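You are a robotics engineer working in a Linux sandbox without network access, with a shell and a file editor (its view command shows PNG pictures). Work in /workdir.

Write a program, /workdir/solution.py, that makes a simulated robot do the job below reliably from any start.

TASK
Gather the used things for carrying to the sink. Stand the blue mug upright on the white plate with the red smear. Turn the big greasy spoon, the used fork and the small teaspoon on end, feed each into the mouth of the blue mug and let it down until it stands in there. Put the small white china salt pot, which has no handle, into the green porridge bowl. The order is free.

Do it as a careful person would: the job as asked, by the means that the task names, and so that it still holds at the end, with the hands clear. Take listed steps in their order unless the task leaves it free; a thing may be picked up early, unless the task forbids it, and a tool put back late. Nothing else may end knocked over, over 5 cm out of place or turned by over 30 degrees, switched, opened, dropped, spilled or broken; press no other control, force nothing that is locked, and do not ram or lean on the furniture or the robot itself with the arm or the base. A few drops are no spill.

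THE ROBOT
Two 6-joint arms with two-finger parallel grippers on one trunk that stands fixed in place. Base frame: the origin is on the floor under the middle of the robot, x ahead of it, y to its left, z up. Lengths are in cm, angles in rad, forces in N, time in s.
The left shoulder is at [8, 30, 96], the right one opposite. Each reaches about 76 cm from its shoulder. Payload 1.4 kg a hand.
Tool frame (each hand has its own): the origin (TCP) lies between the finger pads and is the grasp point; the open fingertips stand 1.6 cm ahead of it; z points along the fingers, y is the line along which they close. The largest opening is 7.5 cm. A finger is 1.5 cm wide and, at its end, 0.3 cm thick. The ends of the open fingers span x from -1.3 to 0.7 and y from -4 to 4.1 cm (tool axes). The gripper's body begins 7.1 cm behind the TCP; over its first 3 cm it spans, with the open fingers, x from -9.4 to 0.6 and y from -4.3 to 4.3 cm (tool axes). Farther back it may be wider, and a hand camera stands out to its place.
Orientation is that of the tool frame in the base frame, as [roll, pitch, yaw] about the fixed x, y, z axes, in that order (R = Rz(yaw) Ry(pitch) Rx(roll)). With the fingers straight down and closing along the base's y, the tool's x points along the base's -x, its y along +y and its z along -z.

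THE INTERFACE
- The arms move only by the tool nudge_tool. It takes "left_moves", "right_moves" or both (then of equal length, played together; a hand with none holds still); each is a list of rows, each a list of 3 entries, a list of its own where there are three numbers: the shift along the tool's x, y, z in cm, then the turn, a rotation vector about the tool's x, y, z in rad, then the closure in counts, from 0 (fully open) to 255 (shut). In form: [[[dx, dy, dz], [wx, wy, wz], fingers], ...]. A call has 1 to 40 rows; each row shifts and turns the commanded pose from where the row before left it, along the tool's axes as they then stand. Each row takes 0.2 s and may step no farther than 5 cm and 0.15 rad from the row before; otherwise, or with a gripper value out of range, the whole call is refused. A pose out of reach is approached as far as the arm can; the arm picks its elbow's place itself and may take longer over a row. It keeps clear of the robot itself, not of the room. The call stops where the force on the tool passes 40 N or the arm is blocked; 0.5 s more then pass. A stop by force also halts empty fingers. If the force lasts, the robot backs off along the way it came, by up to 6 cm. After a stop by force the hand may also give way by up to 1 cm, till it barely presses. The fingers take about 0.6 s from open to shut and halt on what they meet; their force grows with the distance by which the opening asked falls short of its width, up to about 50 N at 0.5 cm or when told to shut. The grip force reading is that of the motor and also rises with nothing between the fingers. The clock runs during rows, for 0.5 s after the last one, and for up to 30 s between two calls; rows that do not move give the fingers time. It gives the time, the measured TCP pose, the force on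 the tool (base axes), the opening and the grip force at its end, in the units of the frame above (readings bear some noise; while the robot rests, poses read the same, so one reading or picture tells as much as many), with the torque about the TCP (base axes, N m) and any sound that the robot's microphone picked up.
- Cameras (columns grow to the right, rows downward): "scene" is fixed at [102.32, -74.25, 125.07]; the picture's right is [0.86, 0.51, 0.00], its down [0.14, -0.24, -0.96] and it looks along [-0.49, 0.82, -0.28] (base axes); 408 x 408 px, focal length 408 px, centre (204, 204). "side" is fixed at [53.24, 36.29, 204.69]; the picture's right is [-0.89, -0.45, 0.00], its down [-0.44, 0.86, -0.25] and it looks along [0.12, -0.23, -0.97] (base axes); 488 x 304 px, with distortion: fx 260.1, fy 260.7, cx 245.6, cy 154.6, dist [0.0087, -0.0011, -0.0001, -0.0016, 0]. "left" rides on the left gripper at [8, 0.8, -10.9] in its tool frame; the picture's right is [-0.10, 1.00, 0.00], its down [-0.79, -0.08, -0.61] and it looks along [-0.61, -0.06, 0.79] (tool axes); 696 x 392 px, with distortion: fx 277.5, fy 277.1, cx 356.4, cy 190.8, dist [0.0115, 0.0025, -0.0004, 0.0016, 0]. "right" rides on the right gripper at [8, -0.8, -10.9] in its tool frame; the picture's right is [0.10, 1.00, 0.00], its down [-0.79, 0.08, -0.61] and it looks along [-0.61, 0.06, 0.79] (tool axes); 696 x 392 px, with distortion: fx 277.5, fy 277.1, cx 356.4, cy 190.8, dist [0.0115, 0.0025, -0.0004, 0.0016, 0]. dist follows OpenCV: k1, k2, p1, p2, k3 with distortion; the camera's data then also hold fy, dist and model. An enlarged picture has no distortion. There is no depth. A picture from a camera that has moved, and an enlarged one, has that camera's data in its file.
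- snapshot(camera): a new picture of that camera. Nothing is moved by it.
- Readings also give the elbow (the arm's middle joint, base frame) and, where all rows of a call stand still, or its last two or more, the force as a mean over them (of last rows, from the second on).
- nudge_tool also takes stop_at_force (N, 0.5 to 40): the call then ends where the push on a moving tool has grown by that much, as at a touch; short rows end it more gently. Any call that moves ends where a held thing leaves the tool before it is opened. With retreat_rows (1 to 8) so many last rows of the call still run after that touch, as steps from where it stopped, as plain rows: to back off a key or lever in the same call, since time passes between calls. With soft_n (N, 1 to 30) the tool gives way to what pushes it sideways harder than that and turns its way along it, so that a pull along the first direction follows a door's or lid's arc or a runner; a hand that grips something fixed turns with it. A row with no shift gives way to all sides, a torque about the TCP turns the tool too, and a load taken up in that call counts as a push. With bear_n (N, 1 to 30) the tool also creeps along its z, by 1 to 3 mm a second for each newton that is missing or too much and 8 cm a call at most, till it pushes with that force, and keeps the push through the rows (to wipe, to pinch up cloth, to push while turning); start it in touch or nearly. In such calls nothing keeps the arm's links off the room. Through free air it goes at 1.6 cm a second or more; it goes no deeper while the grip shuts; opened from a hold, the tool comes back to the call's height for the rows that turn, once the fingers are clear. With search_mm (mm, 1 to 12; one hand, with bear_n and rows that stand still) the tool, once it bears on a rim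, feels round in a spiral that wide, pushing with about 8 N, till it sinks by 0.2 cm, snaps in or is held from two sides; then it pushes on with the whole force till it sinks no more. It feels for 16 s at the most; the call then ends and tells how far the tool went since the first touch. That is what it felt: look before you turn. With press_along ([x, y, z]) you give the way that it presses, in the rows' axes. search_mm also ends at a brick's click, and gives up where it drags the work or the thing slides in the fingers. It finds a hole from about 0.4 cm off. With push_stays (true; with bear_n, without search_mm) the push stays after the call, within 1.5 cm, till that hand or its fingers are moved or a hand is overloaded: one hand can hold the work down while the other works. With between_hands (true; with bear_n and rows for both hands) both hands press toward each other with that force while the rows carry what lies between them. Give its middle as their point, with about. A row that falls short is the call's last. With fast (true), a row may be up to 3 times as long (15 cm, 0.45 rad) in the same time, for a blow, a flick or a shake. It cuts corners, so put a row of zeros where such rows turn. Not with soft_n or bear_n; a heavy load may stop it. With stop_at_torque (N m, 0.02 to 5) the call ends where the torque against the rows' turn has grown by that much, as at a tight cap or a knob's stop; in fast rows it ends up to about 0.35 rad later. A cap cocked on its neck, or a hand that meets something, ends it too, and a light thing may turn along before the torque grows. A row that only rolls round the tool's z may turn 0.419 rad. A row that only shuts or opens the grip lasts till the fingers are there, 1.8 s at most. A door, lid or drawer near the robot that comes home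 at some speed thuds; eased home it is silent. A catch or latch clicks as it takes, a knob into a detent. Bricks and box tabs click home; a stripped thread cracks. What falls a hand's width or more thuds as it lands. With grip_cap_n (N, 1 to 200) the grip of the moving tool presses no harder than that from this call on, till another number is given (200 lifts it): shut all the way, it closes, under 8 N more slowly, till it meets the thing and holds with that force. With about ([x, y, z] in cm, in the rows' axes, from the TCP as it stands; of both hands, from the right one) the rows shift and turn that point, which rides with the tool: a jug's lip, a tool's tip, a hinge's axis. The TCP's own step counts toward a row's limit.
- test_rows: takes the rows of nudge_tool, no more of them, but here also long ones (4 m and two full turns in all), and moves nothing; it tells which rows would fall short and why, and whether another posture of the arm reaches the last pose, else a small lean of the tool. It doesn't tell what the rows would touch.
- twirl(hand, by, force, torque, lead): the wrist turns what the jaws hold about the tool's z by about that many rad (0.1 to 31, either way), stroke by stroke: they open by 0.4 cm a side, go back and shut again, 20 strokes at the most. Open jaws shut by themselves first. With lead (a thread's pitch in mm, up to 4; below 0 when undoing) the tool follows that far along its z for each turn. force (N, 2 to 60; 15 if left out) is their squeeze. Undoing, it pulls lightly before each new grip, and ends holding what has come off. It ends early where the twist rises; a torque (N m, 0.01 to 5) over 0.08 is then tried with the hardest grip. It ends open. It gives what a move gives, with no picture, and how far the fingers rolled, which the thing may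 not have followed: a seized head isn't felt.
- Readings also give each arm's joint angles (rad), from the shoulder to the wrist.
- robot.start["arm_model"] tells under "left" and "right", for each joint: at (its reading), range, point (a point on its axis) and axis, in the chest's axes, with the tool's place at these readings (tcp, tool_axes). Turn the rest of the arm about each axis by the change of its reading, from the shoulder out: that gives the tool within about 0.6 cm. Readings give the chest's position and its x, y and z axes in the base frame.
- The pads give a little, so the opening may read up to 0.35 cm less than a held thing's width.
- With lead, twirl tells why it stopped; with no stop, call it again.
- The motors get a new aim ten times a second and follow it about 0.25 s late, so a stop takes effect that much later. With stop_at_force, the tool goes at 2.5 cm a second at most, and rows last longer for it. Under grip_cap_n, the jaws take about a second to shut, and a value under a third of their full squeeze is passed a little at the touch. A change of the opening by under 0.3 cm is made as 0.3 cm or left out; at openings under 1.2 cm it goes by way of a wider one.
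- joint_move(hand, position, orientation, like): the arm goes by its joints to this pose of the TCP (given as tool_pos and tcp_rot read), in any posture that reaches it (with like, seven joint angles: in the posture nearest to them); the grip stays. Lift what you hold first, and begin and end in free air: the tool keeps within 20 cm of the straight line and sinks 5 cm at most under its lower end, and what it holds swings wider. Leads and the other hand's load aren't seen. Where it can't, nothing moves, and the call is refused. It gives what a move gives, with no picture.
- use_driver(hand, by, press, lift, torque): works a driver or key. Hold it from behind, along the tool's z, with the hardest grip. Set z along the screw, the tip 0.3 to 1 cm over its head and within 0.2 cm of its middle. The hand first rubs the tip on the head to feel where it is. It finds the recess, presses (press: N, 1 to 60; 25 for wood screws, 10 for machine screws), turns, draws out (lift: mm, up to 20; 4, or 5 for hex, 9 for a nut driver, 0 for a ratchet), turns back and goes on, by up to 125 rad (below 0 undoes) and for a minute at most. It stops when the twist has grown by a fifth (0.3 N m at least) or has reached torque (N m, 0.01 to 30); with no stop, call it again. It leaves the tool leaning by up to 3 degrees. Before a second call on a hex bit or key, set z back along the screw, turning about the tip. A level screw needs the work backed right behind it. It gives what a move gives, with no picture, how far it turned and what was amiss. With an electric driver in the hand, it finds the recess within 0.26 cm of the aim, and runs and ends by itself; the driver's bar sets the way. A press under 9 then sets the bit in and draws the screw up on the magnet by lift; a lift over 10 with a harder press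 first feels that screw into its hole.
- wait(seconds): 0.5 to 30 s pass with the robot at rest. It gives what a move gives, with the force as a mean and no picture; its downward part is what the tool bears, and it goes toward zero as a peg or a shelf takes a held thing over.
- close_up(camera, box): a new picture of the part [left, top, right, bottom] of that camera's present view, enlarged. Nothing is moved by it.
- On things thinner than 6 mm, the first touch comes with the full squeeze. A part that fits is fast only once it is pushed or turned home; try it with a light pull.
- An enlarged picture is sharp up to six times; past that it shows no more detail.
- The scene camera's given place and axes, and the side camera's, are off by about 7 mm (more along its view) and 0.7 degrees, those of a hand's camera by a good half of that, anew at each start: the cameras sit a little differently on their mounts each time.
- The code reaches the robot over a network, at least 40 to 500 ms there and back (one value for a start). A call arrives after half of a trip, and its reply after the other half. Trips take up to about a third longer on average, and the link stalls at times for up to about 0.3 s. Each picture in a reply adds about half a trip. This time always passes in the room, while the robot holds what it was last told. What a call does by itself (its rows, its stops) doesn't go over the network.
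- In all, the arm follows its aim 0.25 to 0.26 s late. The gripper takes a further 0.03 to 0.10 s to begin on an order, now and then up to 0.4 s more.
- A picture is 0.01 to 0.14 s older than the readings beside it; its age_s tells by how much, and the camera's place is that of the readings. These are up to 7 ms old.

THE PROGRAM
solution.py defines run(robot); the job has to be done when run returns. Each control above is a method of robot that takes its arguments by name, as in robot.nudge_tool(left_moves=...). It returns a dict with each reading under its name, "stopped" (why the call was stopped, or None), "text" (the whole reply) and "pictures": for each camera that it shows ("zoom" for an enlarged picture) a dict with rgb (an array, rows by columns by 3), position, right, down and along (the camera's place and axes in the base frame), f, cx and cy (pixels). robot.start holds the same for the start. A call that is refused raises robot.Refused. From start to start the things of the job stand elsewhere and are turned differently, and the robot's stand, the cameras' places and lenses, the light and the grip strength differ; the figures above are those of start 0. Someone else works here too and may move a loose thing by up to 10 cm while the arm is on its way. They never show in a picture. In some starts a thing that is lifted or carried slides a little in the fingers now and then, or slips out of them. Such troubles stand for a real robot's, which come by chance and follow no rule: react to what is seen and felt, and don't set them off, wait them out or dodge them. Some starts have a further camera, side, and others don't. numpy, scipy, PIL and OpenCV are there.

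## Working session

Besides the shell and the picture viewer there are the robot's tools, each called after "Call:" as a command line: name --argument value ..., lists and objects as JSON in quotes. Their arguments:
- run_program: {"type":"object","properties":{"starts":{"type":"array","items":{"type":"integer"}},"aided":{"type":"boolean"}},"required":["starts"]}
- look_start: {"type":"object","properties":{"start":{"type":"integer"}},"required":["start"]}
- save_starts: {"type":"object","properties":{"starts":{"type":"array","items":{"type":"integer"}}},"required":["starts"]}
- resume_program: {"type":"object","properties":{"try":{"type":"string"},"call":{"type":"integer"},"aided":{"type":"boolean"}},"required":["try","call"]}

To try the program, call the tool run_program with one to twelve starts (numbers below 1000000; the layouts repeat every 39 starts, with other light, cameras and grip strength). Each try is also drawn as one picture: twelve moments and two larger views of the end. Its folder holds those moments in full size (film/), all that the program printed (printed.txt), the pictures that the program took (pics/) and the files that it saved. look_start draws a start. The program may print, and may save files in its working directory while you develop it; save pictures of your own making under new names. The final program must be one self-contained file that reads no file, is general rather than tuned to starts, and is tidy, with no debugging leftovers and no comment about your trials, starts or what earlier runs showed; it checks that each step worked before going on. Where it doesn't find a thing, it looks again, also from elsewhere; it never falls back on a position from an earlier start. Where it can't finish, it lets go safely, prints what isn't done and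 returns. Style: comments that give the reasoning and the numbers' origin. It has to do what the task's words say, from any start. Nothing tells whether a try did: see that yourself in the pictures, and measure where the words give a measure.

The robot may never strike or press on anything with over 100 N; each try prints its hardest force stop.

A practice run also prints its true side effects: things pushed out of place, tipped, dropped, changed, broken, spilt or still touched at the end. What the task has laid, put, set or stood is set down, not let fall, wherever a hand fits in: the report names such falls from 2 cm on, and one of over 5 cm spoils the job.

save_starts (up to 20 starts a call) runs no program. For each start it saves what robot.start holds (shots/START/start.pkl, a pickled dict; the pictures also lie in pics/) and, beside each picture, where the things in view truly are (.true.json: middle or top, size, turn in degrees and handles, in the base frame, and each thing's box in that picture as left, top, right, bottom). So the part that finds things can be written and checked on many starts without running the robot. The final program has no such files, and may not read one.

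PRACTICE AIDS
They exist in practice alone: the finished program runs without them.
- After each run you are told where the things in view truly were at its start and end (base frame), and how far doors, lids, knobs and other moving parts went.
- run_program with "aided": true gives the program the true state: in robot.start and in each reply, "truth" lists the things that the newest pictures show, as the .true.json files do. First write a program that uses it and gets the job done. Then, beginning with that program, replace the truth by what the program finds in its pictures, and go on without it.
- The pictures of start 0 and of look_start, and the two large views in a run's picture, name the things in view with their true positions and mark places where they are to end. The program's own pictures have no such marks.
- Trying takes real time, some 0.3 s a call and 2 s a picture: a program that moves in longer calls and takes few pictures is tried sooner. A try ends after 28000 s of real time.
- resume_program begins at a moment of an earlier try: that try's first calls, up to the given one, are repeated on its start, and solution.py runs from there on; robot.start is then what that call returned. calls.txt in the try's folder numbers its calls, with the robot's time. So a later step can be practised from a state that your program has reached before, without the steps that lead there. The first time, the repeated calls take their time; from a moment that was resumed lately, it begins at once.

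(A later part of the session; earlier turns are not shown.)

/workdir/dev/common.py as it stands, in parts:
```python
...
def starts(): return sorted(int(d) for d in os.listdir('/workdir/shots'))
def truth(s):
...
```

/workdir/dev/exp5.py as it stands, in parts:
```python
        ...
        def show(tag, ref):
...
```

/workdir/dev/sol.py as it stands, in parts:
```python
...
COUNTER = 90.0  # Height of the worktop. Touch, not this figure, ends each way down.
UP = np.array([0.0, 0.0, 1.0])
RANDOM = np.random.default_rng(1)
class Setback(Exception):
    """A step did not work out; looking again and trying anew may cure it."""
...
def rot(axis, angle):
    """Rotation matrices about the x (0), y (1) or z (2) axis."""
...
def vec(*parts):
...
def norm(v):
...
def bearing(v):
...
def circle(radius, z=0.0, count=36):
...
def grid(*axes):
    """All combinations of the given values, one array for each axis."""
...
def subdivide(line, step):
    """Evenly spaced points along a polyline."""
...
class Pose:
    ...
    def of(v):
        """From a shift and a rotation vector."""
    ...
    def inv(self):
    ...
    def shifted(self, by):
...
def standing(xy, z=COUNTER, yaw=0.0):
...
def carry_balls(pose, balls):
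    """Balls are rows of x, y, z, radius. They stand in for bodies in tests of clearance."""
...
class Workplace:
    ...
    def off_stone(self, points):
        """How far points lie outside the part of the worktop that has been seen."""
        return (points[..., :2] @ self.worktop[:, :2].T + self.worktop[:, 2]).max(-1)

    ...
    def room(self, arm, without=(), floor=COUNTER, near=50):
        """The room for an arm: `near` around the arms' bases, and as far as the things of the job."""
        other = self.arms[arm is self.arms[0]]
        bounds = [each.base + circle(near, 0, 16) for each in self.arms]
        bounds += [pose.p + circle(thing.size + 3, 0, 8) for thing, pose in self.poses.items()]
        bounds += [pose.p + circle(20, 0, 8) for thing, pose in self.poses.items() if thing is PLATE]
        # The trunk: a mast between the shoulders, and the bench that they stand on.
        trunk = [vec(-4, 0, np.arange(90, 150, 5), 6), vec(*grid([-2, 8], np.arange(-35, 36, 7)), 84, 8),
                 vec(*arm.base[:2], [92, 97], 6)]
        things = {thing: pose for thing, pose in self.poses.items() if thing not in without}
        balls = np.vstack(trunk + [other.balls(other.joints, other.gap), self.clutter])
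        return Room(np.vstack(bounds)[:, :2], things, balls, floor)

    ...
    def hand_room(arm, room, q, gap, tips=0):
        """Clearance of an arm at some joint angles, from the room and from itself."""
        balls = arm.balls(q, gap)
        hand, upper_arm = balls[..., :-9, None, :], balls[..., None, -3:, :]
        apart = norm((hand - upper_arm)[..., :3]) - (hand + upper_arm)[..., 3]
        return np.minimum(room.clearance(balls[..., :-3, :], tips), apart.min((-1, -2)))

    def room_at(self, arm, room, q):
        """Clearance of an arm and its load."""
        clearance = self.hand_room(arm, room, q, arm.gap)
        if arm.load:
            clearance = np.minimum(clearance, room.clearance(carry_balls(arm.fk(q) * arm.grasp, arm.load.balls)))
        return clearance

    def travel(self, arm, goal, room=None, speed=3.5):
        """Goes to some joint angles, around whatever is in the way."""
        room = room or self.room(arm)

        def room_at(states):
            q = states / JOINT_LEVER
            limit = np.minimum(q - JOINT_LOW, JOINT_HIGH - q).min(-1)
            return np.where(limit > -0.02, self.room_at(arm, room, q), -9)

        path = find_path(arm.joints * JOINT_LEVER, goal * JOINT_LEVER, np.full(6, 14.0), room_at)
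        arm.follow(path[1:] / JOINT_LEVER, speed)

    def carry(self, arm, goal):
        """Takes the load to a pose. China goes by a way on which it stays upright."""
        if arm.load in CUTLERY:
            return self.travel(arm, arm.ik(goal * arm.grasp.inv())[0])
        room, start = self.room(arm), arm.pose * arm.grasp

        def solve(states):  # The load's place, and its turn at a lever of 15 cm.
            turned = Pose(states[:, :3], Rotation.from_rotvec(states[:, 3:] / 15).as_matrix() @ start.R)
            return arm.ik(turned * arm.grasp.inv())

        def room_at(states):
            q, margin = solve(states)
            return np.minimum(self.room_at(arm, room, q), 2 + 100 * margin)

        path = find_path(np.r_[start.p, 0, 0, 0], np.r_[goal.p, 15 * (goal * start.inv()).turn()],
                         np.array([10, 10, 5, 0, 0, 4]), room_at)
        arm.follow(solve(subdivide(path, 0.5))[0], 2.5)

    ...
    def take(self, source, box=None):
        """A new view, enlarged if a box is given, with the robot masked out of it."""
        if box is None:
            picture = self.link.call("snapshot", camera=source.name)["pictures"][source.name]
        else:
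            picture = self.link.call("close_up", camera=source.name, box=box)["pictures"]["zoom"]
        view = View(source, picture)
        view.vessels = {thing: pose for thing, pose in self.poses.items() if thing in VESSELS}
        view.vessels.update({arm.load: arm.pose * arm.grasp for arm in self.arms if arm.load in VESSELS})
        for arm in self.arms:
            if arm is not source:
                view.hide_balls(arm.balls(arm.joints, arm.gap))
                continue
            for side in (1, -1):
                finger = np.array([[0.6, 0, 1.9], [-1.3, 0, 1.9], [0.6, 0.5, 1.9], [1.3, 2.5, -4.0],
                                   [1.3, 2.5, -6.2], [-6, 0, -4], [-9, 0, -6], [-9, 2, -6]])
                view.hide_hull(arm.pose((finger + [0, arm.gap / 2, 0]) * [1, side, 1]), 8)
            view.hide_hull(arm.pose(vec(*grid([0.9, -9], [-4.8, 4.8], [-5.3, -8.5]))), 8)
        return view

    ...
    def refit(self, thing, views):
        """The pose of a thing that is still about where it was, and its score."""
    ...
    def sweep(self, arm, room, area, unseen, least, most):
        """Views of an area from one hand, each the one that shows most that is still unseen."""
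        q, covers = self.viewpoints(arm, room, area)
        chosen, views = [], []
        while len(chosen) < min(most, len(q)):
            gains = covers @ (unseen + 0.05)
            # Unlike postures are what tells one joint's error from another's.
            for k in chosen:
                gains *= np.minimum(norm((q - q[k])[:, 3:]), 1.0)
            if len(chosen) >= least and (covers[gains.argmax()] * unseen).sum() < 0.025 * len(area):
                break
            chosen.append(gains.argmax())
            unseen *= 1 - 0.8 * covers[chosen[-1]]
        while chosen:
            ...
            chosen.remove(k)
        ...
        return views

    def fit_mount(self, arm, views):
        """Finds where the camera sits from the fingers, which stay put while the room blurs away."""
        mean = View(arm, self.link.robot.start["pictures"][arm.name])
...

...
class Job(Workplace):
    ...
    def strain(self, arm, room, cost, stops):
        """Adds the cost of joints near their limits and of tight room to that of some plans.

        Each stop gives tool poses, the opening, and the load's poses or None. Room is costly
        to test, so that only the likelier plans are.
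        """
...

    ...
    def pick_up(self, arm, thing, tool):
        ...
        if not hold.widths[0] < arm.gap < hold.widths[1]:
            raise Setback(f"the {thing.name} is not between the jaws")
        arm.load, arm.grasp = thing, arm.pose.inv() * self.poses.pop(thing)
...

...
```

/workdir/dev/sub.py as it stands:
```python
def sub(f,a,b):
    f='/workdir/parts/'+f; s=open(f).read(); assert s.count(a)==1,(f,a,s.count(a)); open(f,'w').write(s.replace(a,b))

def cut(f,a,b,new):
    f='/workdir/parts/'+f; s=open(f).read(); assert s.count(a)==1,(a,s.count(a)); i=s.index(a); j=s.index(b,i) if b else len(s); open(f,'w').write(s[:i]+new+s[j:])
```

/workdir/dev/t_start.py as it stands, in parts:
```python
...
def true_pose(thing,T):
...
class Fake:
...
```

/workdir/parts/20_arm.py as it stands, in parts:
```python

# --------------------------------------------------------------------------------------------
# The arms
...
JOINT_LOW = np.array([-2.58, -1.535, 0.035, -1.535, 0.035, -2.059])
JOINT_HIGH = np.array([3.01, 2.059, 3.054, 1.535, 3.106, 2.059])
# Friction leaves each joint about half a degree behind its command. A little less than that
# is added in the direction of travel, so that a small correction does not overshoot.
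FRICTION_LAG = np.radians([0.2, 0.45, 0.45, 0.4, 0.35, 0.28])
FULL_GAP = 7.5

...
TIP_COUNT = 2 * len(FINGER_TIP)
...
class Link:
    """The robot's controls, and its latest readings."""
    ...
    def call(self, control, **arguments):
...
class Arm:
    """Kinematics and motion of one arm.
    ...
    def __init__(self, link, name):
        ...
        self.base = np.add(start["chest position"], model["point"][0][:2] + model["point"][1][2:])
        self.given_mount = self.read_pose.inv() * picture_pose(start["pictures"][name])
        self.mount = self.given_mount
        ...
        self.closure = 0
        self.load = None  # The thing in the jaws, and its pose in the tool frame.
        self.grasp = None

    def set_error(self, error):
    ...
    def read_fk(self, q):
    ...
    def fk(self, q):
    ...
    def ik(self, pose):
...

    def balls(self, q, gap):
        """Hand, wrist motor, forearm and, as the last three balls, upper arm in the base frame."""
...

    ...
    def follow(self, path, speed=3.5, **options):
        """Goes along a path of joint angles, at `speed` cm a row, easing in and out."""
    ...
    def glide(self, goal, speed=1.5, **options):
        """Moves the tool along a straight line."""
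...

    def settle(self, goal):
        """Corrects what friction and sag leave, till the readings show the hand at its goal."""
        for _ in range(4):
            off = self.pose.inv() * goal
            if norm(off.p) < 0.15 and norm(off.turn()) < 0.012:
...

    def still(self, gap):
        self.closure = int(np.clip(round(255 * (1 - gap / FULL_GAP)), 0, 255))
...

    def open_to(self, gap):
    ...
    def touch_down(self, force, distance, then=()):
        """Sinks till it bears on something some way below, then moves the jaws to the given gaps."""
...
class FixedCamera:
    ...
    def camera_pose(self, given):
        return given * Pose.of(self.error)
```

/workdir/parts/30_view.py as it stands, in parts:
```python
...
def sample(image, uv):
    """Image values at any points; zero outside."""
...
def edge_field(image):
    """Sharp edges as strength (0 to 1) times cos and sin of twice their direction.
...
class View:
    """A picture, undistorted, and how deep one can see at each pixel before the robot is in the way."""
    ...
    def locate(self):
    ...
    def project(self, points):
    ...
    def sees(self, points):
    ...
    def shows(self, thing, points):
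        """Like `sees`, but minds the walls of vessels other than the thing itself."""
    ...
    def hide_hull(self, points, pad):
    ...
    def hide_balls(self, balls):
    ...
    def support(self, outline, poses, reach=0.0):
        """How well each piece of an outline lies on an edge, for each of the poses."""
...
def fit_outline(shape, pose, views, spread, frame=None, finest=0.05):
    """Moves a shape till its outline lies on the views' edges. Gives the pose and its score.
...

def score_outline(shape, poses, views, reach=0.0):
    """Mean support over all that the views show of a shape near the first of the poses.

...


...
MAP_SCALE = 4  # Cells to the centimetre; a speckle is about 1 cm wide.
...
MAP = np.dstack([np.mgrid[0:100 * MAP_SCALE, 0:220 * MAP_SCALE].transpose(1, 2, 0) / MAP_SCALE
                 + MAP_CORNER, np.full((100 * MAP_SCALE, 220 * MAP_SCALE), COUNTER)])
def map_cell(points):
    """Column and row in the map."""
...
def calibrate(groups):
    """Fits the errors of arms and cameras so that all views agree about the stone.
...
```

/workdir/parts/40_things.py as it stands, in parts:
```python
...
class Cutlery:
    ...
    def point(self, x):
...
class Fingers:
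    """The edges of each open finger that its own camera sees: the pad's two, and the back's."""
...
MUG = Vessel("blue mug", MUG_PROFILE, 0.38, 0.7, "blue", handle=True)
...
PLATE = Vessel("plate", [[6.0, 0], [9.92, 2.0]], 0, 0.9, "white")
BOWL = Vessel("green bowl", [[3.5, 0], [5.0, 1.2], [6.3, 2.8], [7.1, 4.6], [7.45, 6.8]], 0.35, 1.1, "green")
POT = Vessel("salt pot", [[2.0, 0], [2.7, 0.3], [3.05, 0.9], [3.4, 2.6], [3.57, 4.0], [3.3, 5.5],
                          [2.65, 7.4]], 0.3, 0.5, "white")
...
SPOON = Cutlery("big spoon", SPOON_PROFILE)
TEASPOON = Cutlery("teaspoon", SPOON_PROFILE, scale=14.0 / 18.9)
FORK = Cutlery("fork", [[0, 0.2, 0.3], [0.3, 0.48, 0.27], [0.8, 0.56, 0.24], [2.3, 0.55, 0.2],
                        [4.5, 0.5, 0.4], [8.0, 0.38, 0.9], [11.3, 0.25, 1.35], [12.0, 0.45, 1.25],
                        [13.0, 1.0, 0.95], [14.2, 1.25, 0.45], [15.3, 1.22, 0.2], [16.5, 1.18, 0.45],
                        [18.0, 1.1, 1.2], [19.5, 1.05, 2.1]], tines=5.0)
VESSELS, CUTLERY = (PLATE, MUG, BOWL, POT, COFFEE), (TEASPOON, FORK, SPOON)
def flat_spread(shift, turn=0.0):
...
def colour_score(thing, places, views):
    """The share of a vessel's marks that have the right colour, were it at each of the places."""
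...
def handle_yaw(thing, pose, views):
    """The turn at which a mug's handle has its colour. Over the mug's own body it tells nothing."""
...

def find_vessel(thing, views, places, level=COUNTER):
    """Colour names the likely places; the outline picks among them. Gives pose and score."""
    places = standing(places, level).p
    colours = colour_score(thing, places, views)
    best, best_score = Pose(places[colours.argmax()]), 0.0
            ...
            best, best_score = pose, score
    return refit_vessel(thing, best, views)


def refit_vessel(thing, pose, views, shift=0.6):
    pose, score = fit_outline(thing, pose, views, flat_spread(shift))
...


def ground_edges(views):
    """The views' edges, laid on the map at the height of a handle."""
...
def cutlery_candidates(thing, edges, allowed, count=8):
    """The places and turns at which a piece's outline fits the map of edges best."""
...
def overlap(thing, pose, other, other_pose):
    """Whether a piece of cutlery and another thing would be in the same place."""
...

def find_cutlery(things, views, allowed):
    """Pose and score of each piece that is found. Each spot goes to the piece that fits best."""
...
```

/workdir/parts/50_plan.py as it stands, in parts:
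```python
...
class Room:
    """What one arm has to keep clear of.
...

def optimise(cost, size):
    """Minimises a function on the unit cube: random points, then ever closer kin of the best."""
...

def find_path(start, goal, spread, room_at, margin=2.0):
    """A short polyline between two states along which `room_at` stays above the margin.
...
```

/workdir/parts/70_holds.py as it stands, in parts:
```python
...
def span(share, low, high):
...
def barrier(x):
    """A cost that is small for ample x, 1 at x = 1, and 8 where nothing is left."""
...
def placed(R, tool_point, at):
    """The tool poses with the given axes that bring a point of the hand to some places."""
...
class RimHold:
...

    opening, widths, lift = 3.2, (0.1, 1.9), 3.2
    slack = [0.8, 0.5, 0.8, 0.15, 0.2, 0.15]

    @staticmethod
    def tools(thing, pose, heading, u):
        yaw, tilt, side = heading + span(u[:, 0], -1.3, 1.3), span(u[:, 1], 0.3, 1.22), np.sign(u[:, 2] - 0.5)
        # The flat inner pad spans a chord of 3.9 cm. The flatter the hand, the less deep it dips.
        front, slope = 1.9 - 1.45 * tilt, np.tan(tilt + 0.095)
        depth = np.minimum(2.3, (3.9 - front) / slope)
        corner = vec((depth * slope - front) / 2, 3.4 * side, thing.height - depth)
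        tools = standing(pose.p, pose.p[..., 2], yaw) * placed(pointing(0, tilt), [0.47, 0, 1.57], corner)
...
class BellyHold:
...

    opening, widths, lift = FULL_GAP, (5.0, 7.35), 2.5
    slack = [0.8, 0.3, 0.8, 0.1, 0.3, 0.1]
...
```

```bash
cd /workdir; git init -q . 2>/dev/null; printf 'runs/\nshots/\npics/\nstart0/\n*.png\n*.pkl\n__pycache__/\n' > .gitignore; git add -A >/dev/null; git -c user.name=a -c user.email=a@b commit -qm wip; cd dev; cat > p1.py <<'E'
from sub import *
# ---- arm
cut('20_arm.py','# Friction leaves each joint','FULL_GAP','''# Friction leaves each joint up to half a degree behind its command. About half of that is
# added in the direction of travel; all of it would make small corrections overshoot.
FRICTION_LAG = np.radians([0.08, 0.3, 0.22, 0.25, 0.2, 0.15])
''')
sub('20_arm.py','''        self.load = None  # The thing in the jaws, and its pose in the tool frame.
        self.grasp = None
''','''        self.load = self.hold = self.grasp = None  # The thing in the jaws, how, and its pose there.
        self.overview = View(self, start["pictures"][name])
''')
sub('20_arm.py','''    def balls(self, q, gap):''','''    def preview(self):
        """A view with the camera's present place, to work out what it would show."""
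        self.overview.given = self.read_pose * self.given_mount
        self.overview.locate()
        return self.overview

    def balls(self, q, gap):''')
cut('20_arm.py','        for _ in range(4):\n            off','    def still','''        for _ in range(7):
            off = self.pose.inv() * goal
            if norm(off.p) < within and norm(off.turn()) < 0.1 * within:
                break
            # A joint that is nearly there is left alone, or it would only jump to the other side.
            q = self.ik(goal)[0]
            self.follow(np.where(np.abs(q - self.joints) > 0.0015, q, self.joints), 1.0)

    def move(self, goal, within=0.2):
        self.glide(goal, 1.0)
        self.settle(goal, within)

''')
sub('20_arm.py','def settle(self, goal):','def settle(self, goal, within=0.2):')
sub('20_arm.py','''        return given * Pose.of(self.error)''','''        return given * Pose.of(self.error)

    def preview(self):
        self.overview.locate()
        return self.overview''')
# ---- view
cut('30_view.py','def score_outline','# ----------','''def sightings(shape, pose, views):
    """For each view that shows a shape: the pieces of outline in sight, and their weight.

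    Views with more detail count for more, and so do near ones, as their errors matter less.
    """
    for view in views:
        scale = view.scale(pose.p)
        if np.abs(view.project(pose.p) - view.centre).max() < 400 + shape.size * scale or scale > 30:
            outline = shape.outline(pose.inv()(view.pose.p[None])[0])
            seen = view.shows(shape, pose(outline.mean(1)))
            if seen.mean() > 0.15:
                nearness = 80 / (40 + norm(view.pose.p - pose.p))
                yield view, outline[seen], min(scale / 10, 1.5) ** 2 * nearness * seen.mean()


def weighted(scores, weights):
    """A mean in which too little in sight counts against."""
    return sum(score * weight for score, weight in zip(scores, weights)) / max(sum(weights), 0.4)


def score_outline(shape, poses, views, reach=0.0):
    """Mean support over all that the views show of a shape near the first of the poses."""
    seen = list(sightings(shape, poses[0], views))
    return np.zeros(len(poses.p)) + weighted(
        [view.support(outline, poses, reach).mean(-1) for view, outline, _ in seen], [s[2] for s in seen])


def presence(shape, pose, views):
    """Like the outline's score, but each view may be off by the 0.35 cm that calibration leaves."""
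    steps = np.linspace(-0.35, 0.35, 15)
    seen, nudges = list(sightings(shape, pose, views)), vec(*grid(steps, steps), 0)
    return weighted([view.support(outline, pose.shifted(nudges @ view.pose.R.T)).mean(-1).max()
                     for view, outline, _ in seen], [s[2] for s in seen])


''')
# ---- things
sub('40_things.py','''def find_vessel(thing, views, places, level=COUNTER):''','def find_vessel(thing, views, places):')
sub('40_things.py','''    places = standing(places, level).p
''','')
sub('40_things.py','''    return refit_vessel(thing, best, views)
''','''    best = refit(thing, best, views, 0.6)
    return best, presence(thing, best, views) * colour_score(thing, best.p[None], views)[0] ** 0.5
''')
cut('40_things.py','def refit_vessel','def ground_edges','''def refit(thing, pose, views, shift):
    """The pose of a thing that is within some way of where it is thought to be."""
    if thing in CUTLERY:
        return fit_outline(thing, pose, views, flat_spread(shift, shift / 12))[0]
    pose = fit_outline(thing, pose, views, flat_spread(shift))[0]
    return standing(pose.p, pose.p[2], handle_yaw(thing, pose, views)) if len(thing.bar) else pose


''')
cut('40_things.py','def find_cutlery',None,'''def find_cutlery(things, views, allowed, taken):
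    """Pose and score of each piece that is found. Each spot goes to the piece that fits best."""
    edges = ground_edges(views)
    fits = []
    for thing in things:
        for guess in cutlery_candidates(thing, edges, allowed):
            for turn in (0, np.pi):  # The flat map does not tell head from handle for sure.
                start = standing(guess.p, COUNTER, guess.yaw + turn)
                fits.append((thing, *fit_outline(thing, start, views, [1.6, 0.6, 0, 0, 0, 0.06], finest=0.15)))
    found, taken = {}, dict(taken)
    for thing, pose, _ in sorted(fits, key=lambda fit: -fit[2]):
        if thing not in found and not any(overlap(thing, pose, *other) for other in taken.items()):
            taken[thing] = pose = refit(thing, pose, views, 0.4)
            found[thing] = pose, presence(thing, pose, views)
    return found
''')
# ---- plan
cut('50_plan.py','def optimise','def find_path','''def optimise(cost, size, guess=None):
    """Minimises a function on the unit cube: random points, then ever closer kin of the best.

    A guess is kept if it is nearly as good, so that a plan does not change without need.
    """
    points = RANDOM.random((3000 * size, size))
    costs = cost(points)
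    for width in np.geomspace(0.2, 0.02, max(6, size)):
        best = np.argsort(costs)[:40]
        changes = width * RANDOM.normal(size=(800, size)) * (RANDOM.random((800, size)) < 0.5)
        fresh = np.clip(points[RANDOM.choice(best, 800)] + changes, 0, 1)
        points, costs = np.vstack([points[best], fresh]), np.r_[costs[best], cost(fresh)]
    if guess is not None and cost(guess[None])[0] < costs.min() + 1:
        return cost(guess[None])[0], guess
    return costs.min(), points[costs.argmin()]


''')
E
python3 p1.py
cat > ../parts/60_world.py <<'E'


# --------------------------------------------------------------------------------------------
# The workplace: getting about in it, and looking around
# --------------------------------------------------------------------------------------------

# About how far the hand moves for a radian of each joint.
JOINT_LEVER = np.array([45.0, 45, 35, 24, 18, 12])
# Folded up over its base and turned outward, an arm is out of the way and out of the pictures.
PARKED = np.array([-0.6, -0.55, 1.75, 1.3, np.pi / 2, 0])
TALLEST = COUNTER + 9.5  # The mugs are the tallest things near the worktop's front.
SURE = 0.24  # A thing that is there scores 0.3 to 0.7 on its outline, a chance fit 0.1 to 0.2.
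HOMES = {POT: BOWL, MUG: PLATE, FORK: MUG, SPOON: MUG, TEASPOON: MUG}


class Workplace:
    def __init__(self, robot):
        self.link = Link(robot)
        self.arms = [Arm(self.link, name) for name in ("left", "right")]
        self.cameras = [FixedCamera(name, picture) for name, picture in robot.start["pictures"].items()
                        if name in ("scene", "side")]
        self.poses = {}  # Where each thing was last seen, unless it is in a hand or in the mug.
        self.missing = set(VESSELS + CUTLERY)  # Things that have to be searched for.
        self.in_mug = {}  # The poses of cutlery that stands in the mug, relative to it.
        self.stone = self.worktop = None  # Spots of bare worktop, and the polygon around them.
        places = vec(*grid(np.arange(0.0, 95), np.arange(-105.0, 105)), COUNTER)
        self.places = places[self.reach(places) < 82]

    def partner(self, arm):
        return self.arms[arm is self.arms[0]]

    def reach(self, points):
        return np.minimum(*[norm((points - arm.base)[..., :2]) for arm in self.arms])

    def off_stone(self, points):
        """How far points lie outside the part of the worktop that has been seen."""
        return (points[..., :2] @ self.worktop[:, :2].T + self.worktop[:, 2]).max(-1)

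    # ---- moving

    def room(self, arm, without=None, floor=COUNTER, near=50, partner_at=None):
        """The room for an arm: `near` around the arms' bases, and as far as the things of the job."""
        partner = self.partner(arm)
        bounds = [each.base + circle(near, 0, 16) for each in self.arms]
        bounds += [pose.p + circle(20 if thing is PLATE else thing.size + 3, 0, 8)
                   for thing, pose in self.poses.items()]
        # The trunk: a mast between the shoulders, and the bench that they stand on.
        balls = [vec(-4, 0, np.arange(90, 150, 5), 6), vec(*grid([-2, 8], np.arange(-35, 36, 7)), 84, 8),
                 vec(*arm.base[:2], [92, 97], 6)]
        balls += [partner.balls(q, partner.gap) for q in partner_at or [partner.joints]]
        if partner.load:
            balls.append(carry_balls(partner.pose * partner.grasp, partner.load.balls))
        if MUG in self.poses:
            for thing, pose in self.in_mug.items():
                handle = carry_balls(pose, thing.balls)
                balls.append(carry_balls(self.poses[MUG], handle[handle[:, 2] > MUG.height]))
        things = {thing: pose for thing, pose in self.poses.items() if thing is not without}
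        return Room(np.vstack(bounds)[:, :2], things, np.vstack(balls), floor)

    @staticmethod
    def hand_room(arm, room, q, gap, tips=0):
        """Clearance of an arm at some joint angles, from the room and from itself."""
        balls = arm.balls(q, gap)
        hand, upper_arm = balls[..., :-9, None, :], balls[..., None, -3:, :]
        apart = norm((hand - upper_arm)[..., :3]) - (hand + upper_arm)[..., 3]
        return np.minimum(room.clearance(balls[..., :-3, :], tips), apart.min((-1, -2)))

    def room_at(self, arm, room, q):
        """Clearance of an arm and its load."""
        clearance = self.hand_room(arm, room, q, arm.gap)
        if arm.load:
            load = carry_balls(arm.fk(q) * arm.grasp, arm.load.balls)
            clearance = np.minimum(clearance, room.clearance(load))
        return clearance

    def travel(self, arm, goal, room=None):
        """Goes to some joint angles, around whatever is in the way."""
        room = room or self.room(arm)

        def room_at(states):
            q = states / JOINT_LEVER
            limit = np.minimum(q - JOINT_LOW, JOINT_HIGH - q).min(-1)
            return np.minimum(self.room_at(arm, room, q), 4 + 100 * limit)

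        path = find_path(arm.joints * JOINT_LEVER, goal * JOINT_LEVER, np.full(6, 14.0), room_at)
        arm.follow(path[1:] / JOINT_LEVER)

    def carry(self, arm, goal):
        """Takes the load to a pose. China goes by a way on which it stays upright."""
        if arm.load in CUTLERY:
            return self.travel(arm, arm.ik(goal * arm.grasp.inv())[0])
        room, start = self.room(arm), arm.pose * arm.grasp

        def solve(states):  # The load's place, and its turn at a lever of 15 cm.
            turned = Pose(states[:, :3], Rotation.from_rotvec(states[:, 3:] / 15).as_matrix() @ start.R)
            return arm.ik(turned * arm.grasp.inv())

        def room_at(states):
            q, margin = solve(states)
            return np.minimum(self.room_at(arm, room, q), 2 + 100 * margin)

        path = find_path(np.r_[start.p, 0, 0, 0], np.r_[goal.p, 15 * (goal * start.inv()).turn()],
                         np.array([10, 10, 5, 0, 0, 4]), room_at)
        arm.follow(solve(subdivide(path, 0.5))[0], 2.5)

    def withdraw(self, arm):
        """Raises an empty hand from the shoulder till it is above the things, and parks it."""
        q = arm.joints - np.linspace(0, 0.5, 21)[:, None] * [0, 1, 0, 0, 0, 0]
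        hand = arm.balls(q, arm.gap)[:, :-9]
        steps = np.count_nonzero((hand[..., 2] - hand[..., 3]).min(1) < TALLEST + 1)
        if steps:
            arm.follow(q[:steps + 1], 2.5)
        self.park(arm)

    def park(self, arm):
        if np.abs(arm.joints - PARKED).max() > 0.05:
            self.travel(arm, PARKED, self.room(arm, floor=TALLEST, near=54))

    # ---- looking

    def take(self, source, box=None):
        """A new view, enlarged if a box is given, with the robot masked out of it."""
        if box is None:
            picture = self.link.call("snapshot", camera=source.name)["pictures"][source.name]
        else:
            picture = self.link.call("close_up", camera=source.name, box=box)["pictures"]["zoom"]
        view = View(source, picture)
        view.vessels = {thing: pose for thing, pose in self.poses.items()
                        if thing in VESSELS and thing not in self.missing}
        view.vessels.update({arm.load: arm.pose * arm.grasp for arm in self.arms if arm.load in VESSELS})
        for arm in self.arms:
            if arm is not source:
                view.hide_balls(arm.balls(arm.joints, arm.gap))
                continue
            for side in (1, -1):
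                finger = np.array([[0.6, 0, 1.9], [-1.3, 0, 1.9], [0.6, 0.5, 1.9], [1.3, 2.5, -4.0],
                                   [1.3, 2.5, -6.2], [-6, 0, -4], [-9, 0, -6], [-9, 2, -6]])
                view.hide_hull(arm.pose((finger + [0, arm.gap / 2, 0]) * [1, side, 1]), 8)
            view.hide_hull(arm.pose(vec(*grid([0.9, -9], [-4.8, 4.8], [-5.3, -8.5]))), 8)
        return view

    def zoom(self, source, points):
        """An enlarged view of some points, at 20 pixels to the cm or less; None if none show."""
        view = source.preview()
        uv, size = view.project(points), np.array(view.rgb.shape[1::-1])
        inside = ((uv > 0) & (uv < size)).all(1)
        if inside.mean() < 0.15:
            return None
        low, high = uv[inside].min(0) - 3, uv[inside].max(0) + 3
        share = max(((high - low) / size).max(), view.scale(points[inside].mean(0)) / 20, 1 / 6)
        if share > 0.8:
            return self.take(source)
        middle = np.clip((low + high) / 2, share * size / 2, size - share * size / 2)
        return self.take(source, np.r_[middle - share * size / 2, middle + share * size / 2].round().astype(int).tolist())

    def glance(self, points):
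        """Views of some points and 3 cm around them, from all cameras as they stand."""
        around = np.vstack([points + way for way in circle(3.0, 0, 4)])
        return [view for source in self.cameras + self.arms if (view := self.zoom(source, around))]

    def tiles(self, camera, area):
        """Up to six enlarged views that cover an area of the worktop at 9 pixels to the cm."""
        view, views = camera.preview(), []
        size = np.array(view.rgb.shape[1::-1])
        area = area[view.sees(area)]
        uv, left = view.project(area), np.ones(len(area), bool)
        halves = size / 2 / np.clip(9 / view.scale(area), 1, 6)[:, None]
        middles = np.clip(uv, halves, size - halves)
        covers = (np.abs(uv - middles[:, None]) < 0.96 * halves[:, None]).all(-1)
        while len(views) < 6 and left.sum() > 0.04 * len(area):
            k = (covers & left).sum(1).argmax()
            left &= ~covers[k]
            box = np.r_[middles[k] - halves[k], middles[k] + halves[k]]
            views.append(self.take(camera, box.round().astype(int).tolist()))
        return views

    def viewpoints(self, arm, room, points, steepest, farthest):
        """Random postures that are clear, and how well the hand's camera sees each point from each."""

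        def covers(eyes, points):
            local = eyes.inv()(points)
            across, down = np.moveaxis(local[..., :2] / np.maximum(local[..., 2:], 1e-3), -1, 0)
            # The picture is free above the fingertips, and lower down to the sides of the hand.
            free = (np.abs(across) < 1.1) & (down > -0.62) & (down < np.maximum(np.abs(across) - 0.5, -0.2))
            steep = (eyes.p[:, 2:] - points[:, 2]) / norm(local)
            return free * (norm(local) < farthest) * np.clip((steep - steepest) / 0.15 + 0.5, 0, 1)

        q = RANDOM.uniform([-1.3, -0.7, 0.5, -0.2, 0.7, -2.0], [1.3, 1.1, 2.4, 1.48, 2.45, 2.0], (60000, 6))
        tools = arm.fk(q)
        above = (tools.p[:, 2] > room.floor + 3) & (tools.p[:, 2] < 130)
        q, eyes = q[above], tools[above] * arm.mount
        promise = covers(eyes, RANDOM.choice(points, 24)).mean(1) * RANDOM.uniform(0.3, 1, len(q))
        q = np.vstack([arm.joints, q[np.argsort(-promise)[:1500]]])
        q = q[self.room_at(arm, room, q) > 3]
        return q, covers(arm.fk(q) * arm.mount, points)

    def sweep(self, arm, area, unseen, least, most):
        """Views of an area from one hand, each the one that shows most that is still unseen."""
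        room = self.room(arm, floor=TALLEST + 1.5, near=54)
        q, covers = self.viewpoints(arm, room, area, 0.65, 45)
        chosen, views = [], []
        while len(chosen) < min(most, len(q)):
            gains = covers @ (unseen + 0.05)
            # Unlike postures are what tells one joint's error from another's.
            for k in chosen:
                gains *= np.minimum(norm((q - q[k])[:, 3:]), 1.0)
            new = (covers[gains.argmax()] * unseen).mean()
            if gains.max() == 0 or (len(chosen) >= least and new < 0.025):
                break
            chosen.append(gains.argmax())
            unseen *= 1 - 0.8 * covers[chosen[-1]]
        while chosen:
            k = min(chosen, key=lambda k: norm((q[k] - arm.joints) * JOINT_LEVER))
            chosen.remove(k)
            self.travel(arm, q[k], room)
            views.append(self.take(arm))
        self.park(arm)
        return views

    def watch(self, worker, postures, points):
        """Aims the idle hand's camera at some points, keeping clear of where the worker will go."""
        arm = self.partner(worker)
        postures = [(1 - share) * worker.joints + share * postures[0] for share in (0, 0.3, 0.6)] + postures
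        q, covers = self.viewpoints(arm, self.room(arm, floor=TALLEST + 3, partner_at=postures), points, 0.15, 70)
        if len(q) == 0:
            return self.travel(arm, PARKED)
        eyes = (arm.fk(q) * arm.mount).p
        # Lines of sight to a few of the points, all but their ends, have to be free.
        aims = points[np.linspace(0, len(points) - 1, 5).astype(int)]
        lines = eyes[:, None, None] + np.linspace(0.3, 0.88, 10)[:, None] * (aims - eyes[:, None])[:, :, None]
        room = self.room(arm, near=90, partner_at=postures[-1:])
        free = (room.clearance(np.pad(lines, [(0, 0)] * 3 + [(0, 1)])) > 0.5).mean(1)
        # A view at right angles to the scene camera's tells what that one cannot.
        ways = np.vstack([self.cameras[0].preview().pose.p, eyes]) - points.mean(0)
        ways /= norm(ways)[:, None]
        stretch = norm((arm.fk(q).p - arm.base)[:, :2])
        merit = (covers.mean(1) * free * (1.3 - 0.5 * (ways[1:] @ ways[0]) ** 2 + 0.3 * ways[1:, 2])
                 - np.maximum(stretch - 25, 0) / 80 - norm((q - arm.joints) * JOINT_LEVER) / 400)
        self.travel(arm, q[merit.argmax()])

    def fit_mount(self, arm, views):
        """Finds where the camera sits from the fingers, which stay put while the room blurs away."""
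        mean = View(arm, self.link.robot.start["pictures"][arm.name])
        mean.pose = arm.given_mount
        mean.fields = {0: np.mean([edge_field(view.rgb) for view in views], 0)}
        fits = [fit_outline(Fingers(), Pose(), [mean], [1.0, 1.0, 2.0, 0, 0, 0], Pose(R=mean.pose.R), 0.02)
                for _ in range(4)]
        arm.mount = max(fits, key=lambda fit: fit[1])[0].inv() * arm.given_mount

    def survey(self):
        """Lifts the hands, looks the worktop over, calibrates and finds the things."""
        for arm in self.arms:
            # The hands may begin beside the worktop and below it: first straight up.
            # They lean back on the way, as the wrist cannot point straight down up there.
            tool = arm.pose
            if tool.p[2] < TALLEST + 3:
                arm.glide(Pose(vec(*tool.p[:2], TALLEST + 4), tool.R @ rot(1, -0.3)), speed=3.5)
            self.park(arm)
        for camera in self.cameras:
            camera.overview = self.take(camera)
        # The plate lies amid the other things. Without it, all in reach is searched.
        plate, score = find_vessel(PLATE, [camera.overview for camera in self.cameras], self.places)
        area = self.places[(self.places[:, :2] % 3 == 0).all(1)]
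        area = area[(self.reach(area) > 22) & (self.reach(area) < 76)]
        if score > 0.05:
            area = area[norm(area - plate.p) < 50]
            area = area[(area - plate.p)[:, :2] @ plate.p[:2] > -25 * norm(plate.p[:2])]
        groups = [self.tiles(camera, area) for camera in self.cameras]
        unseen = (self.reach(area) < 62) * 1.0
        for arm in self.arms:
            views = self.sweep(arm, area, unseen, 6, 10)
            if views:
                self.fit_mount(arm, views)
            groups += [[view] for view in views]
        self.stone = calibrate([group for group in groups if group])
        self.worktop = ConvexHull(self.stone[:, :2]).equations
        self.search(VESSELS + CUTLERY, sum(groups, []), plate.p, 200)

    def search(self, things, views, centre, radius):
        """Finds missing things in some views, within a radius of a point."""

        def allowed(points):
            return (self.off_stone(points) < 7) & (norm((points - centre)[..., :2]) < radius)

        def note(thing, pose, score):
            if score > SURE:
                self.poses[thing] = pose
                self.missing.discard(thing)
                for view in views if thing in VESSELS else ():
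                    view.vessels[thing] = pose

        for thing in [thing for thing in things if thing in VESSELS]:
            places = self.places[allowed(self.places)]
            for other, pose in self.known().items():
                apart = norm((places - pose.p)[:, :2])
                if other is HOMES.get(thing):
                    places[apart < other.radius, 2] = pose.p[2] + other.floor
                elif other in VESSELS and HOMES.get(other) is not thing:
                    places = places[apart > other.radius + 2]
            if len(places):
                note(thing, *find_vessel(thing, views, places))
        pieces, cells = [thing for thing in things if thing in CUTLERY], allowed(MAP) & (self.reach(MAP) < 76)
        if pieces and cells.any():
            for thing, fit in find_cutlery(pieces, views, cells, self.known()).items():
                note(thing, *fit)

    def known(self):
        return {thing: pose for thing, pose in self.poses.items() if thing not in self.missing}

    def seek(self, thing):
        """Looks for a missing thing from new places: as far as it may have been moved, then all over."""
        free = [arm for arm in self.arms if not arm.load]
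        for arm in free:
            self.withdraw(arm)
        for radius, most in ((12, 2), (24, 4), (200, 8))[0 if thing in self.poses else 2:]:
            centre = self.poses.get(thing, Pose()).p
            area = self.places[(self.places[:, :2] % 3 == 0).all(1)]
            area = area[(self.off_stone(area) < 7) & (norm((area - centre)[:, :2]) < radius + thing.size)]
            views, unseen = sum([self.tiles(camera, area) for camera in self.cameras], []), np.ones(len(area))
            for arm in free if len(area) else ():
                views += self.sweep(arm, area, unseen, 1, most)
            self.search([thing], views, centre, radius)
            if thing not in self.missing:
                return
        raise Setback(f"the {thing.name} cannot be found")

    def confirm(self, thing, views):
        """Checks that a thing is still about where it was, and measures it anew."""
        pose = refit(thing, self.poses[thing], views, 1.5 if thing in VESSELS else 1.0)
        if presence(thing, pose, views) < SURE:
            self.missing.add(thing)
            raise Setback(f"the {thing.name} is not where it was")
        self.poses[thing] = pose
E
python3 - <<'E'
from sub import *
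sub('70_holds.py','''    opening, widths, lift = 3.2, (0.1, 1.9), 3.2''','''    opening, widths, lift = 3.2, (0.1, 1.9), 3.8''')
sub('70_holds.py','''    opening, widths, lift = FULL_GAP, (5.0, 7.35), 2.5''','''    opening, widths, lift = FULL_GAP, (5.0, 7.35), 3.0''')
cut('70_holds.py','''    @staticmethod
    def way_out(tools):
        return 4.0 * UP


HOLDS''',None,'''    @staticmethod
    def way_out(tools):
        return 1.5 * UP - 3.0 * tools.R[..., 2]


HOLDS = {MUG: [RimHold], POT: [BellyHold], TEASPOON: [HandleHold], FORK: [HandleHold], SPOON: [HandleHold]}
''')
E
cat > ../parts/80_job.py <<'E'


# --------------------------------------------------------------------------------------------
# Planning the grasps
# --------------------------------------------------------------------------------------------

WORKABLE = 9.0  # Plans that cost more than this have a joint or a clearance at its limit.


class Planner(Workplace):
    """A plan is a point of the unit cube. Its stops are the places that the hand passes:
    each has tool poses, an opening, and the thing with its poses if that needs room too."""

    def strain(self, arm, thing, cost, stops):
        """Adds the cost of joints near their limits and of tight room to that of some plans.

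        Room is costly to test, so that only the likelier plans are.
        """
        room = self.room(arm, without=thing, partner_at=[PARKED])
        solved = [arm.ik(tools) for tools, _, _ in stops]
        cost = cost + barrier(np.min([margin for _, margin in solved], 0) / 0.04)
        likely = np.argsort(cost + 2 * RANDOM.random(len(cost)))[:250]
        hand, load = np.full((2, len(likely)), np.inf)
        for (q, _), (_, gap, poses) in zip(solved, stops):
            hand = np.minimum(hand, self.hand_room(arm, room, q[likely], gap, TIP_COUNT))
            if poses is not None:
                load = np.minimum(load, room.clearance(carry_balls(poses[likely], thing.balls), len(thing.balls)))
        total = cost + 1000
        total[likely] = cost[likely] + barrier(hand / 0.5) + barrier(load / 0.4)
        return total

    @staticmethod
    def picking(arm, thing, hold, pose, u):
        """Tool poses for taking a thing up, their costs, and the stops on the way."""
        tools, cost = hold.tools(thing, pose, bearing(pose.p - arm.base), u)
        ways = (0, hold.way_out(tools), hold.lift * UP)
        return tools, cost, [(tools.shifted(way), hold.opening, None) for way in ways]

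    @staticmethod
    def lowering(hold, grasps, goals, rises):
        """The stops on the way down to some goals, and on the way out."""
        tools = goals * grasps.inv()
        stops = [(tools.shifted(way), hold.opening, None) for way in (0, hold.way_out(tools))]
        return stops + [(tools.shifted(rise * UP), hold.widths[0] + 1, goals.shifted(rise * UP)) for rise in rises]

    def homing(self, thing, hold, grasps, u):
        """Poses for a thing in its home, their costs, and the stops on the way."""
        home = HOMES[thing]
        floor = self.poses[home].p + home.floor * UP
        across, along = span(u[:, :2], -1, 1).T
        if thing in VESSELS:
            # Leaning a little, or off the middle, brings a far home within reach.
            room, lean = (1.5, 0.08) if thing is MUG else (1.2, 0.26)
            leans = Pose.of(vec(0, 0, 0, *span(u[:, 2:4], -lean, lean).T, 0))
            goals = (leans * standing([0, 0], 0, span(u[:, 4], -4, 4))).shifted(
                floor + vec(room * across, room * along, 0.8 * thing.radius * np.sin(leans.tilt)))
            cost = across ** 2 + along ** 2 + (leans.tilt / lean) ** 2
            rises = (0.8, 4.0) if thing is MUG else (0.8, 4.0, 7.5)
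        else:
            # Head down, or its weight would lever a long piece out over the rim. All lean away
            # from the robot, and each stands nearer than the last, so that they nest.
            swerve, lean = span(u[:, 2], -1.0, 1.0), span(u[:, 3], 0.1, 0.45)
            away = rot(2, bearing(floor) + swerve)
            foot = vec(-0.3 - 0.9 * len(self.in_mug) + 1.2 * along, 1.5 * across, 0)
            goals = placed(away @ rot(1, lean + np.pi / 2) @ rot(0, span(u[:, 4], -4, 4)),
                           thing.point(thing.size), floor + (away @ foot[..., None])[..., 0])
            cost = swerve ** 2 + ((lean - 0.25) / 0.25) ** 2 + 0.7 * along ** 2
            rises = (1.6, 4.0, 7.0, 10.5)
        return goals, cost, self.lowering(hold, grasps, goals, rises)

    def direct_cost(self, arm, thing, hold, pose, u):
        """The cost of taking a thing up and straight to its home; a plan has nine numbers."""
        tools, pick_cost, pick_stops = self.picking(arm, thing, hold, pose, u[:, :4])
        _, home_cost, home_stops = self.homing(thing, hold, tools.inv() * pose, u[:, 4:])
        return self.strain(arm, thing, pick_cost + home_cost, pick_stops + home_stops)

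    def plan_grasp(self, thing):
        """Arm, hold and tool pose that lead straight home, or else any that take the thing up."""
        pose, plans = self.poses[thing], []
        for hold in HOLDS[thing]:
            for arm in self.arms:
                cost, u = optimise(lambda u: self.strain(arm, thing, *self.picking(arm, thing, hold, pose, u)[1:]), 4)
                if cost < WORKABLE:
                    plans.append((cost + 5, arm, hold, u))  # Putting down and taking anew is worth 5.
                    cost, u = optimise(lambda u: self.direct_cost(arm, thing, hold, pose, u), 9)
                    plans += [(cost, arm, hold, u[:4])] * bool(cost < WORKABLE)
            if plans and min(plan[0] for plan in plans) < 4:
                break
        if not plans:
            raise Setback(f"no hand gets at the {thing.name}")
        _, arm, hold, u = min(plans, key=lambda plan: plan[0])
        return arm, hold, self.picking(arm, thing, hold, pose, u[None])[0][0]

    def plan_homing(self, arm, guess=None):
        """Cost, plan and pose for putting a load into its home as it is held."""

        def homing(u):
            return self.homing(arm.load, arm.hold, arm.grasp, u)

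        cost, u = optimise(lambda u: self.strain(arm, arm.load, *homing(u)[1:]), 5, guess)
        return cost, u, homing(u[None])[0][0]

    def plan_rest(self, arm):
        """A pose on bare worktop for a load, from which one of the hands can take it home."""
        thing, here = arm.load, (arm.pose * arm.grasp).p
        cells = np.ones(MAP.shape[:2], bool)
        cells[tuple(map_cell(self.stone).astype(int).T[::-1])] = False
        unknown = (ndimage.distance_transform_edt(cells) / MAP_SCALE).astype(np.float32)

        def poses(u):
            return standing(here[:2] + span(u[:, :2], -30, 30), COUNTER, span(u[:, 2], -4, 4))

        def cost(u, taker):
            rests = poses(u)
            under = rests(thing.hull[::5])
            # Spots that were matched lie about 1.5 cm apart wherever the stone is bare.
            doubt = np.maximum(sample(unknown, map_cell(under)) - 1.5, 0).mean(1)
            doubt += np.maximum(self.off_stone(under).max(1) + 2, 0) + norm(rests.p - here) / 30
            total = self.strain(arm, thing, doubt, self.lowering(arm.hold, arm.grasp, rests, (0, arm.hold.lift)))
            if taker:
                likely = np.argsort(total)[:250]
                total[likely] += self.direct_cost(taker, thing, HOLDS[thing][0], rests[likely], u[likely, 3:])
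                total[np.argsort(total)[250:]] += 1000
            return total

        plans = [optimise(lambda u: cost(u, taker), 12) for taker in self.arms]
        total, u = min(plans, key=lambda plan: plan[0])
        if total > 2 * WORKABLE:
            total, u = optimise(lambda u: cost(u, None), 3)
            if total > WORKABLE:
                raise Setback(f"there is no place to put the {thing.name} down")
        return poses(u[None])[0]
E
cat > ../parts/90_run.py <<'E'


# --------------------------------------------------------------------------------------------
# The job
# --------------------------------------------------------------------------------------------

TRIES = 6  # For each thing.


def at_rest(thing, pose):
    """Where a piece let go in the mug comes to rest: turned about its foot till it meets the rim."""
    foot = pose(thing.point(thing.size)[None])[0]
    shaft = pose.p - foot
    way = shaft[:2] / norm(shaft[:2])
    ahead = foot[:2] @ way
    to_rim = np.sqrt(max(ahead ** 2 + (MUG.lip - MUG.wall) ** 2 - norm(foot[:2]) ** 2, 0)) - ahead
    fall = np.arctan2(to_rim, MUG.height - foot[2]) - np.arctan2(norm(shaft[:2]), shaft[2])
    return Pose.of(np.r_[foot, -way[1] * fall, way[0] * fall, 0]) * pose.shifted(-foot)


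class Job(Planner):
    def is_home(self, thing):
        if thing in CUTLERY:
            return thing in self.in_mug
        known, home = self.known(), HOMES[thing]
        return (thing in known and home in known
                and norm((known[thing].p - known[home].p)[:2]) < home.radius - thing.radius - 0.3)

    def pick_up(self, arm, thing, hold, tool):
        pose = self.poses[thing]
        before = arm.ik(tool.shifted(hold.way_out(tool)))[0]
        self.watch(arm, [before], pose(thing.hull))
        arm.open_to(hold.opening)
        self.travel(arm, before)
        self.confirm(thing, self.glance(pose(thing.hull)))
        seen = self.poses[thing]
        tool = seen * pose.inv() * tool if thing in CUTLERY else tool.shifted(seen.p - pose.p)
        arm.settle(tool.shifted(hold.way_out(tool)), 0.35)
        self.missing.add(thing)  # From here on a mishap may shift it.
        if thing in VESSELS:
            arm.move(tool)
            arm.open_to(0)
        else:
            arm.move(tool.shifted(1.2 * UP))
            arm.touch_down(2, 1.2, then=[1.8, 1.8, 1.8, 0, 0, 0, 0])
        if not hold.widths[0] < arm.gap < hold.widths[1]:
            arm.open_to(hold.opening)
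            arm.glide(arm.pose.shifted(hold.way_out(tool)))
            raise Setback(f"the {thing.name} is not between the jaws")
        arm.load, arm.hold, arm.grasp = thing, hold, arm.pose.inv() * self.poses.pop(thing)
        self.missing.discard(thing)
        arm.move(tool.shifted(hold.lift * UP), 0.4)  # The load makes the arm sag by over 1 cm.
        self.measure_load(arm, self.glance((arm.pose * arm.grasp)(thing.hull)))

    def measure_load(self, arm, views):
        """Finds how the load sits in the jaws; it may have slid or turned in them."""
        for wider in (1, 2.5):
            pose = fit_outline(arm.load, arm.pose * arm.grasp, views, wider * np.array(arm.hold.slack), arm.pose)[0]
            if presence(arm.load, pose, views) > SURE:
                arm.grasp = arm.pose.inv() * pose
                return
        raise Setback(f"the {arm.load.name} cannot be made out in the hand")

    def set_down(self, arm, goal, feel, short):
        """Lowers the load, the last `feel` cm by touch. It may come to bear up to `short` too high."""
        thing, hold = arm.load, arm.hold
        above = arm.pose
        arm.move(goal.shifted(feel * UP) * arm.grasp.inv())
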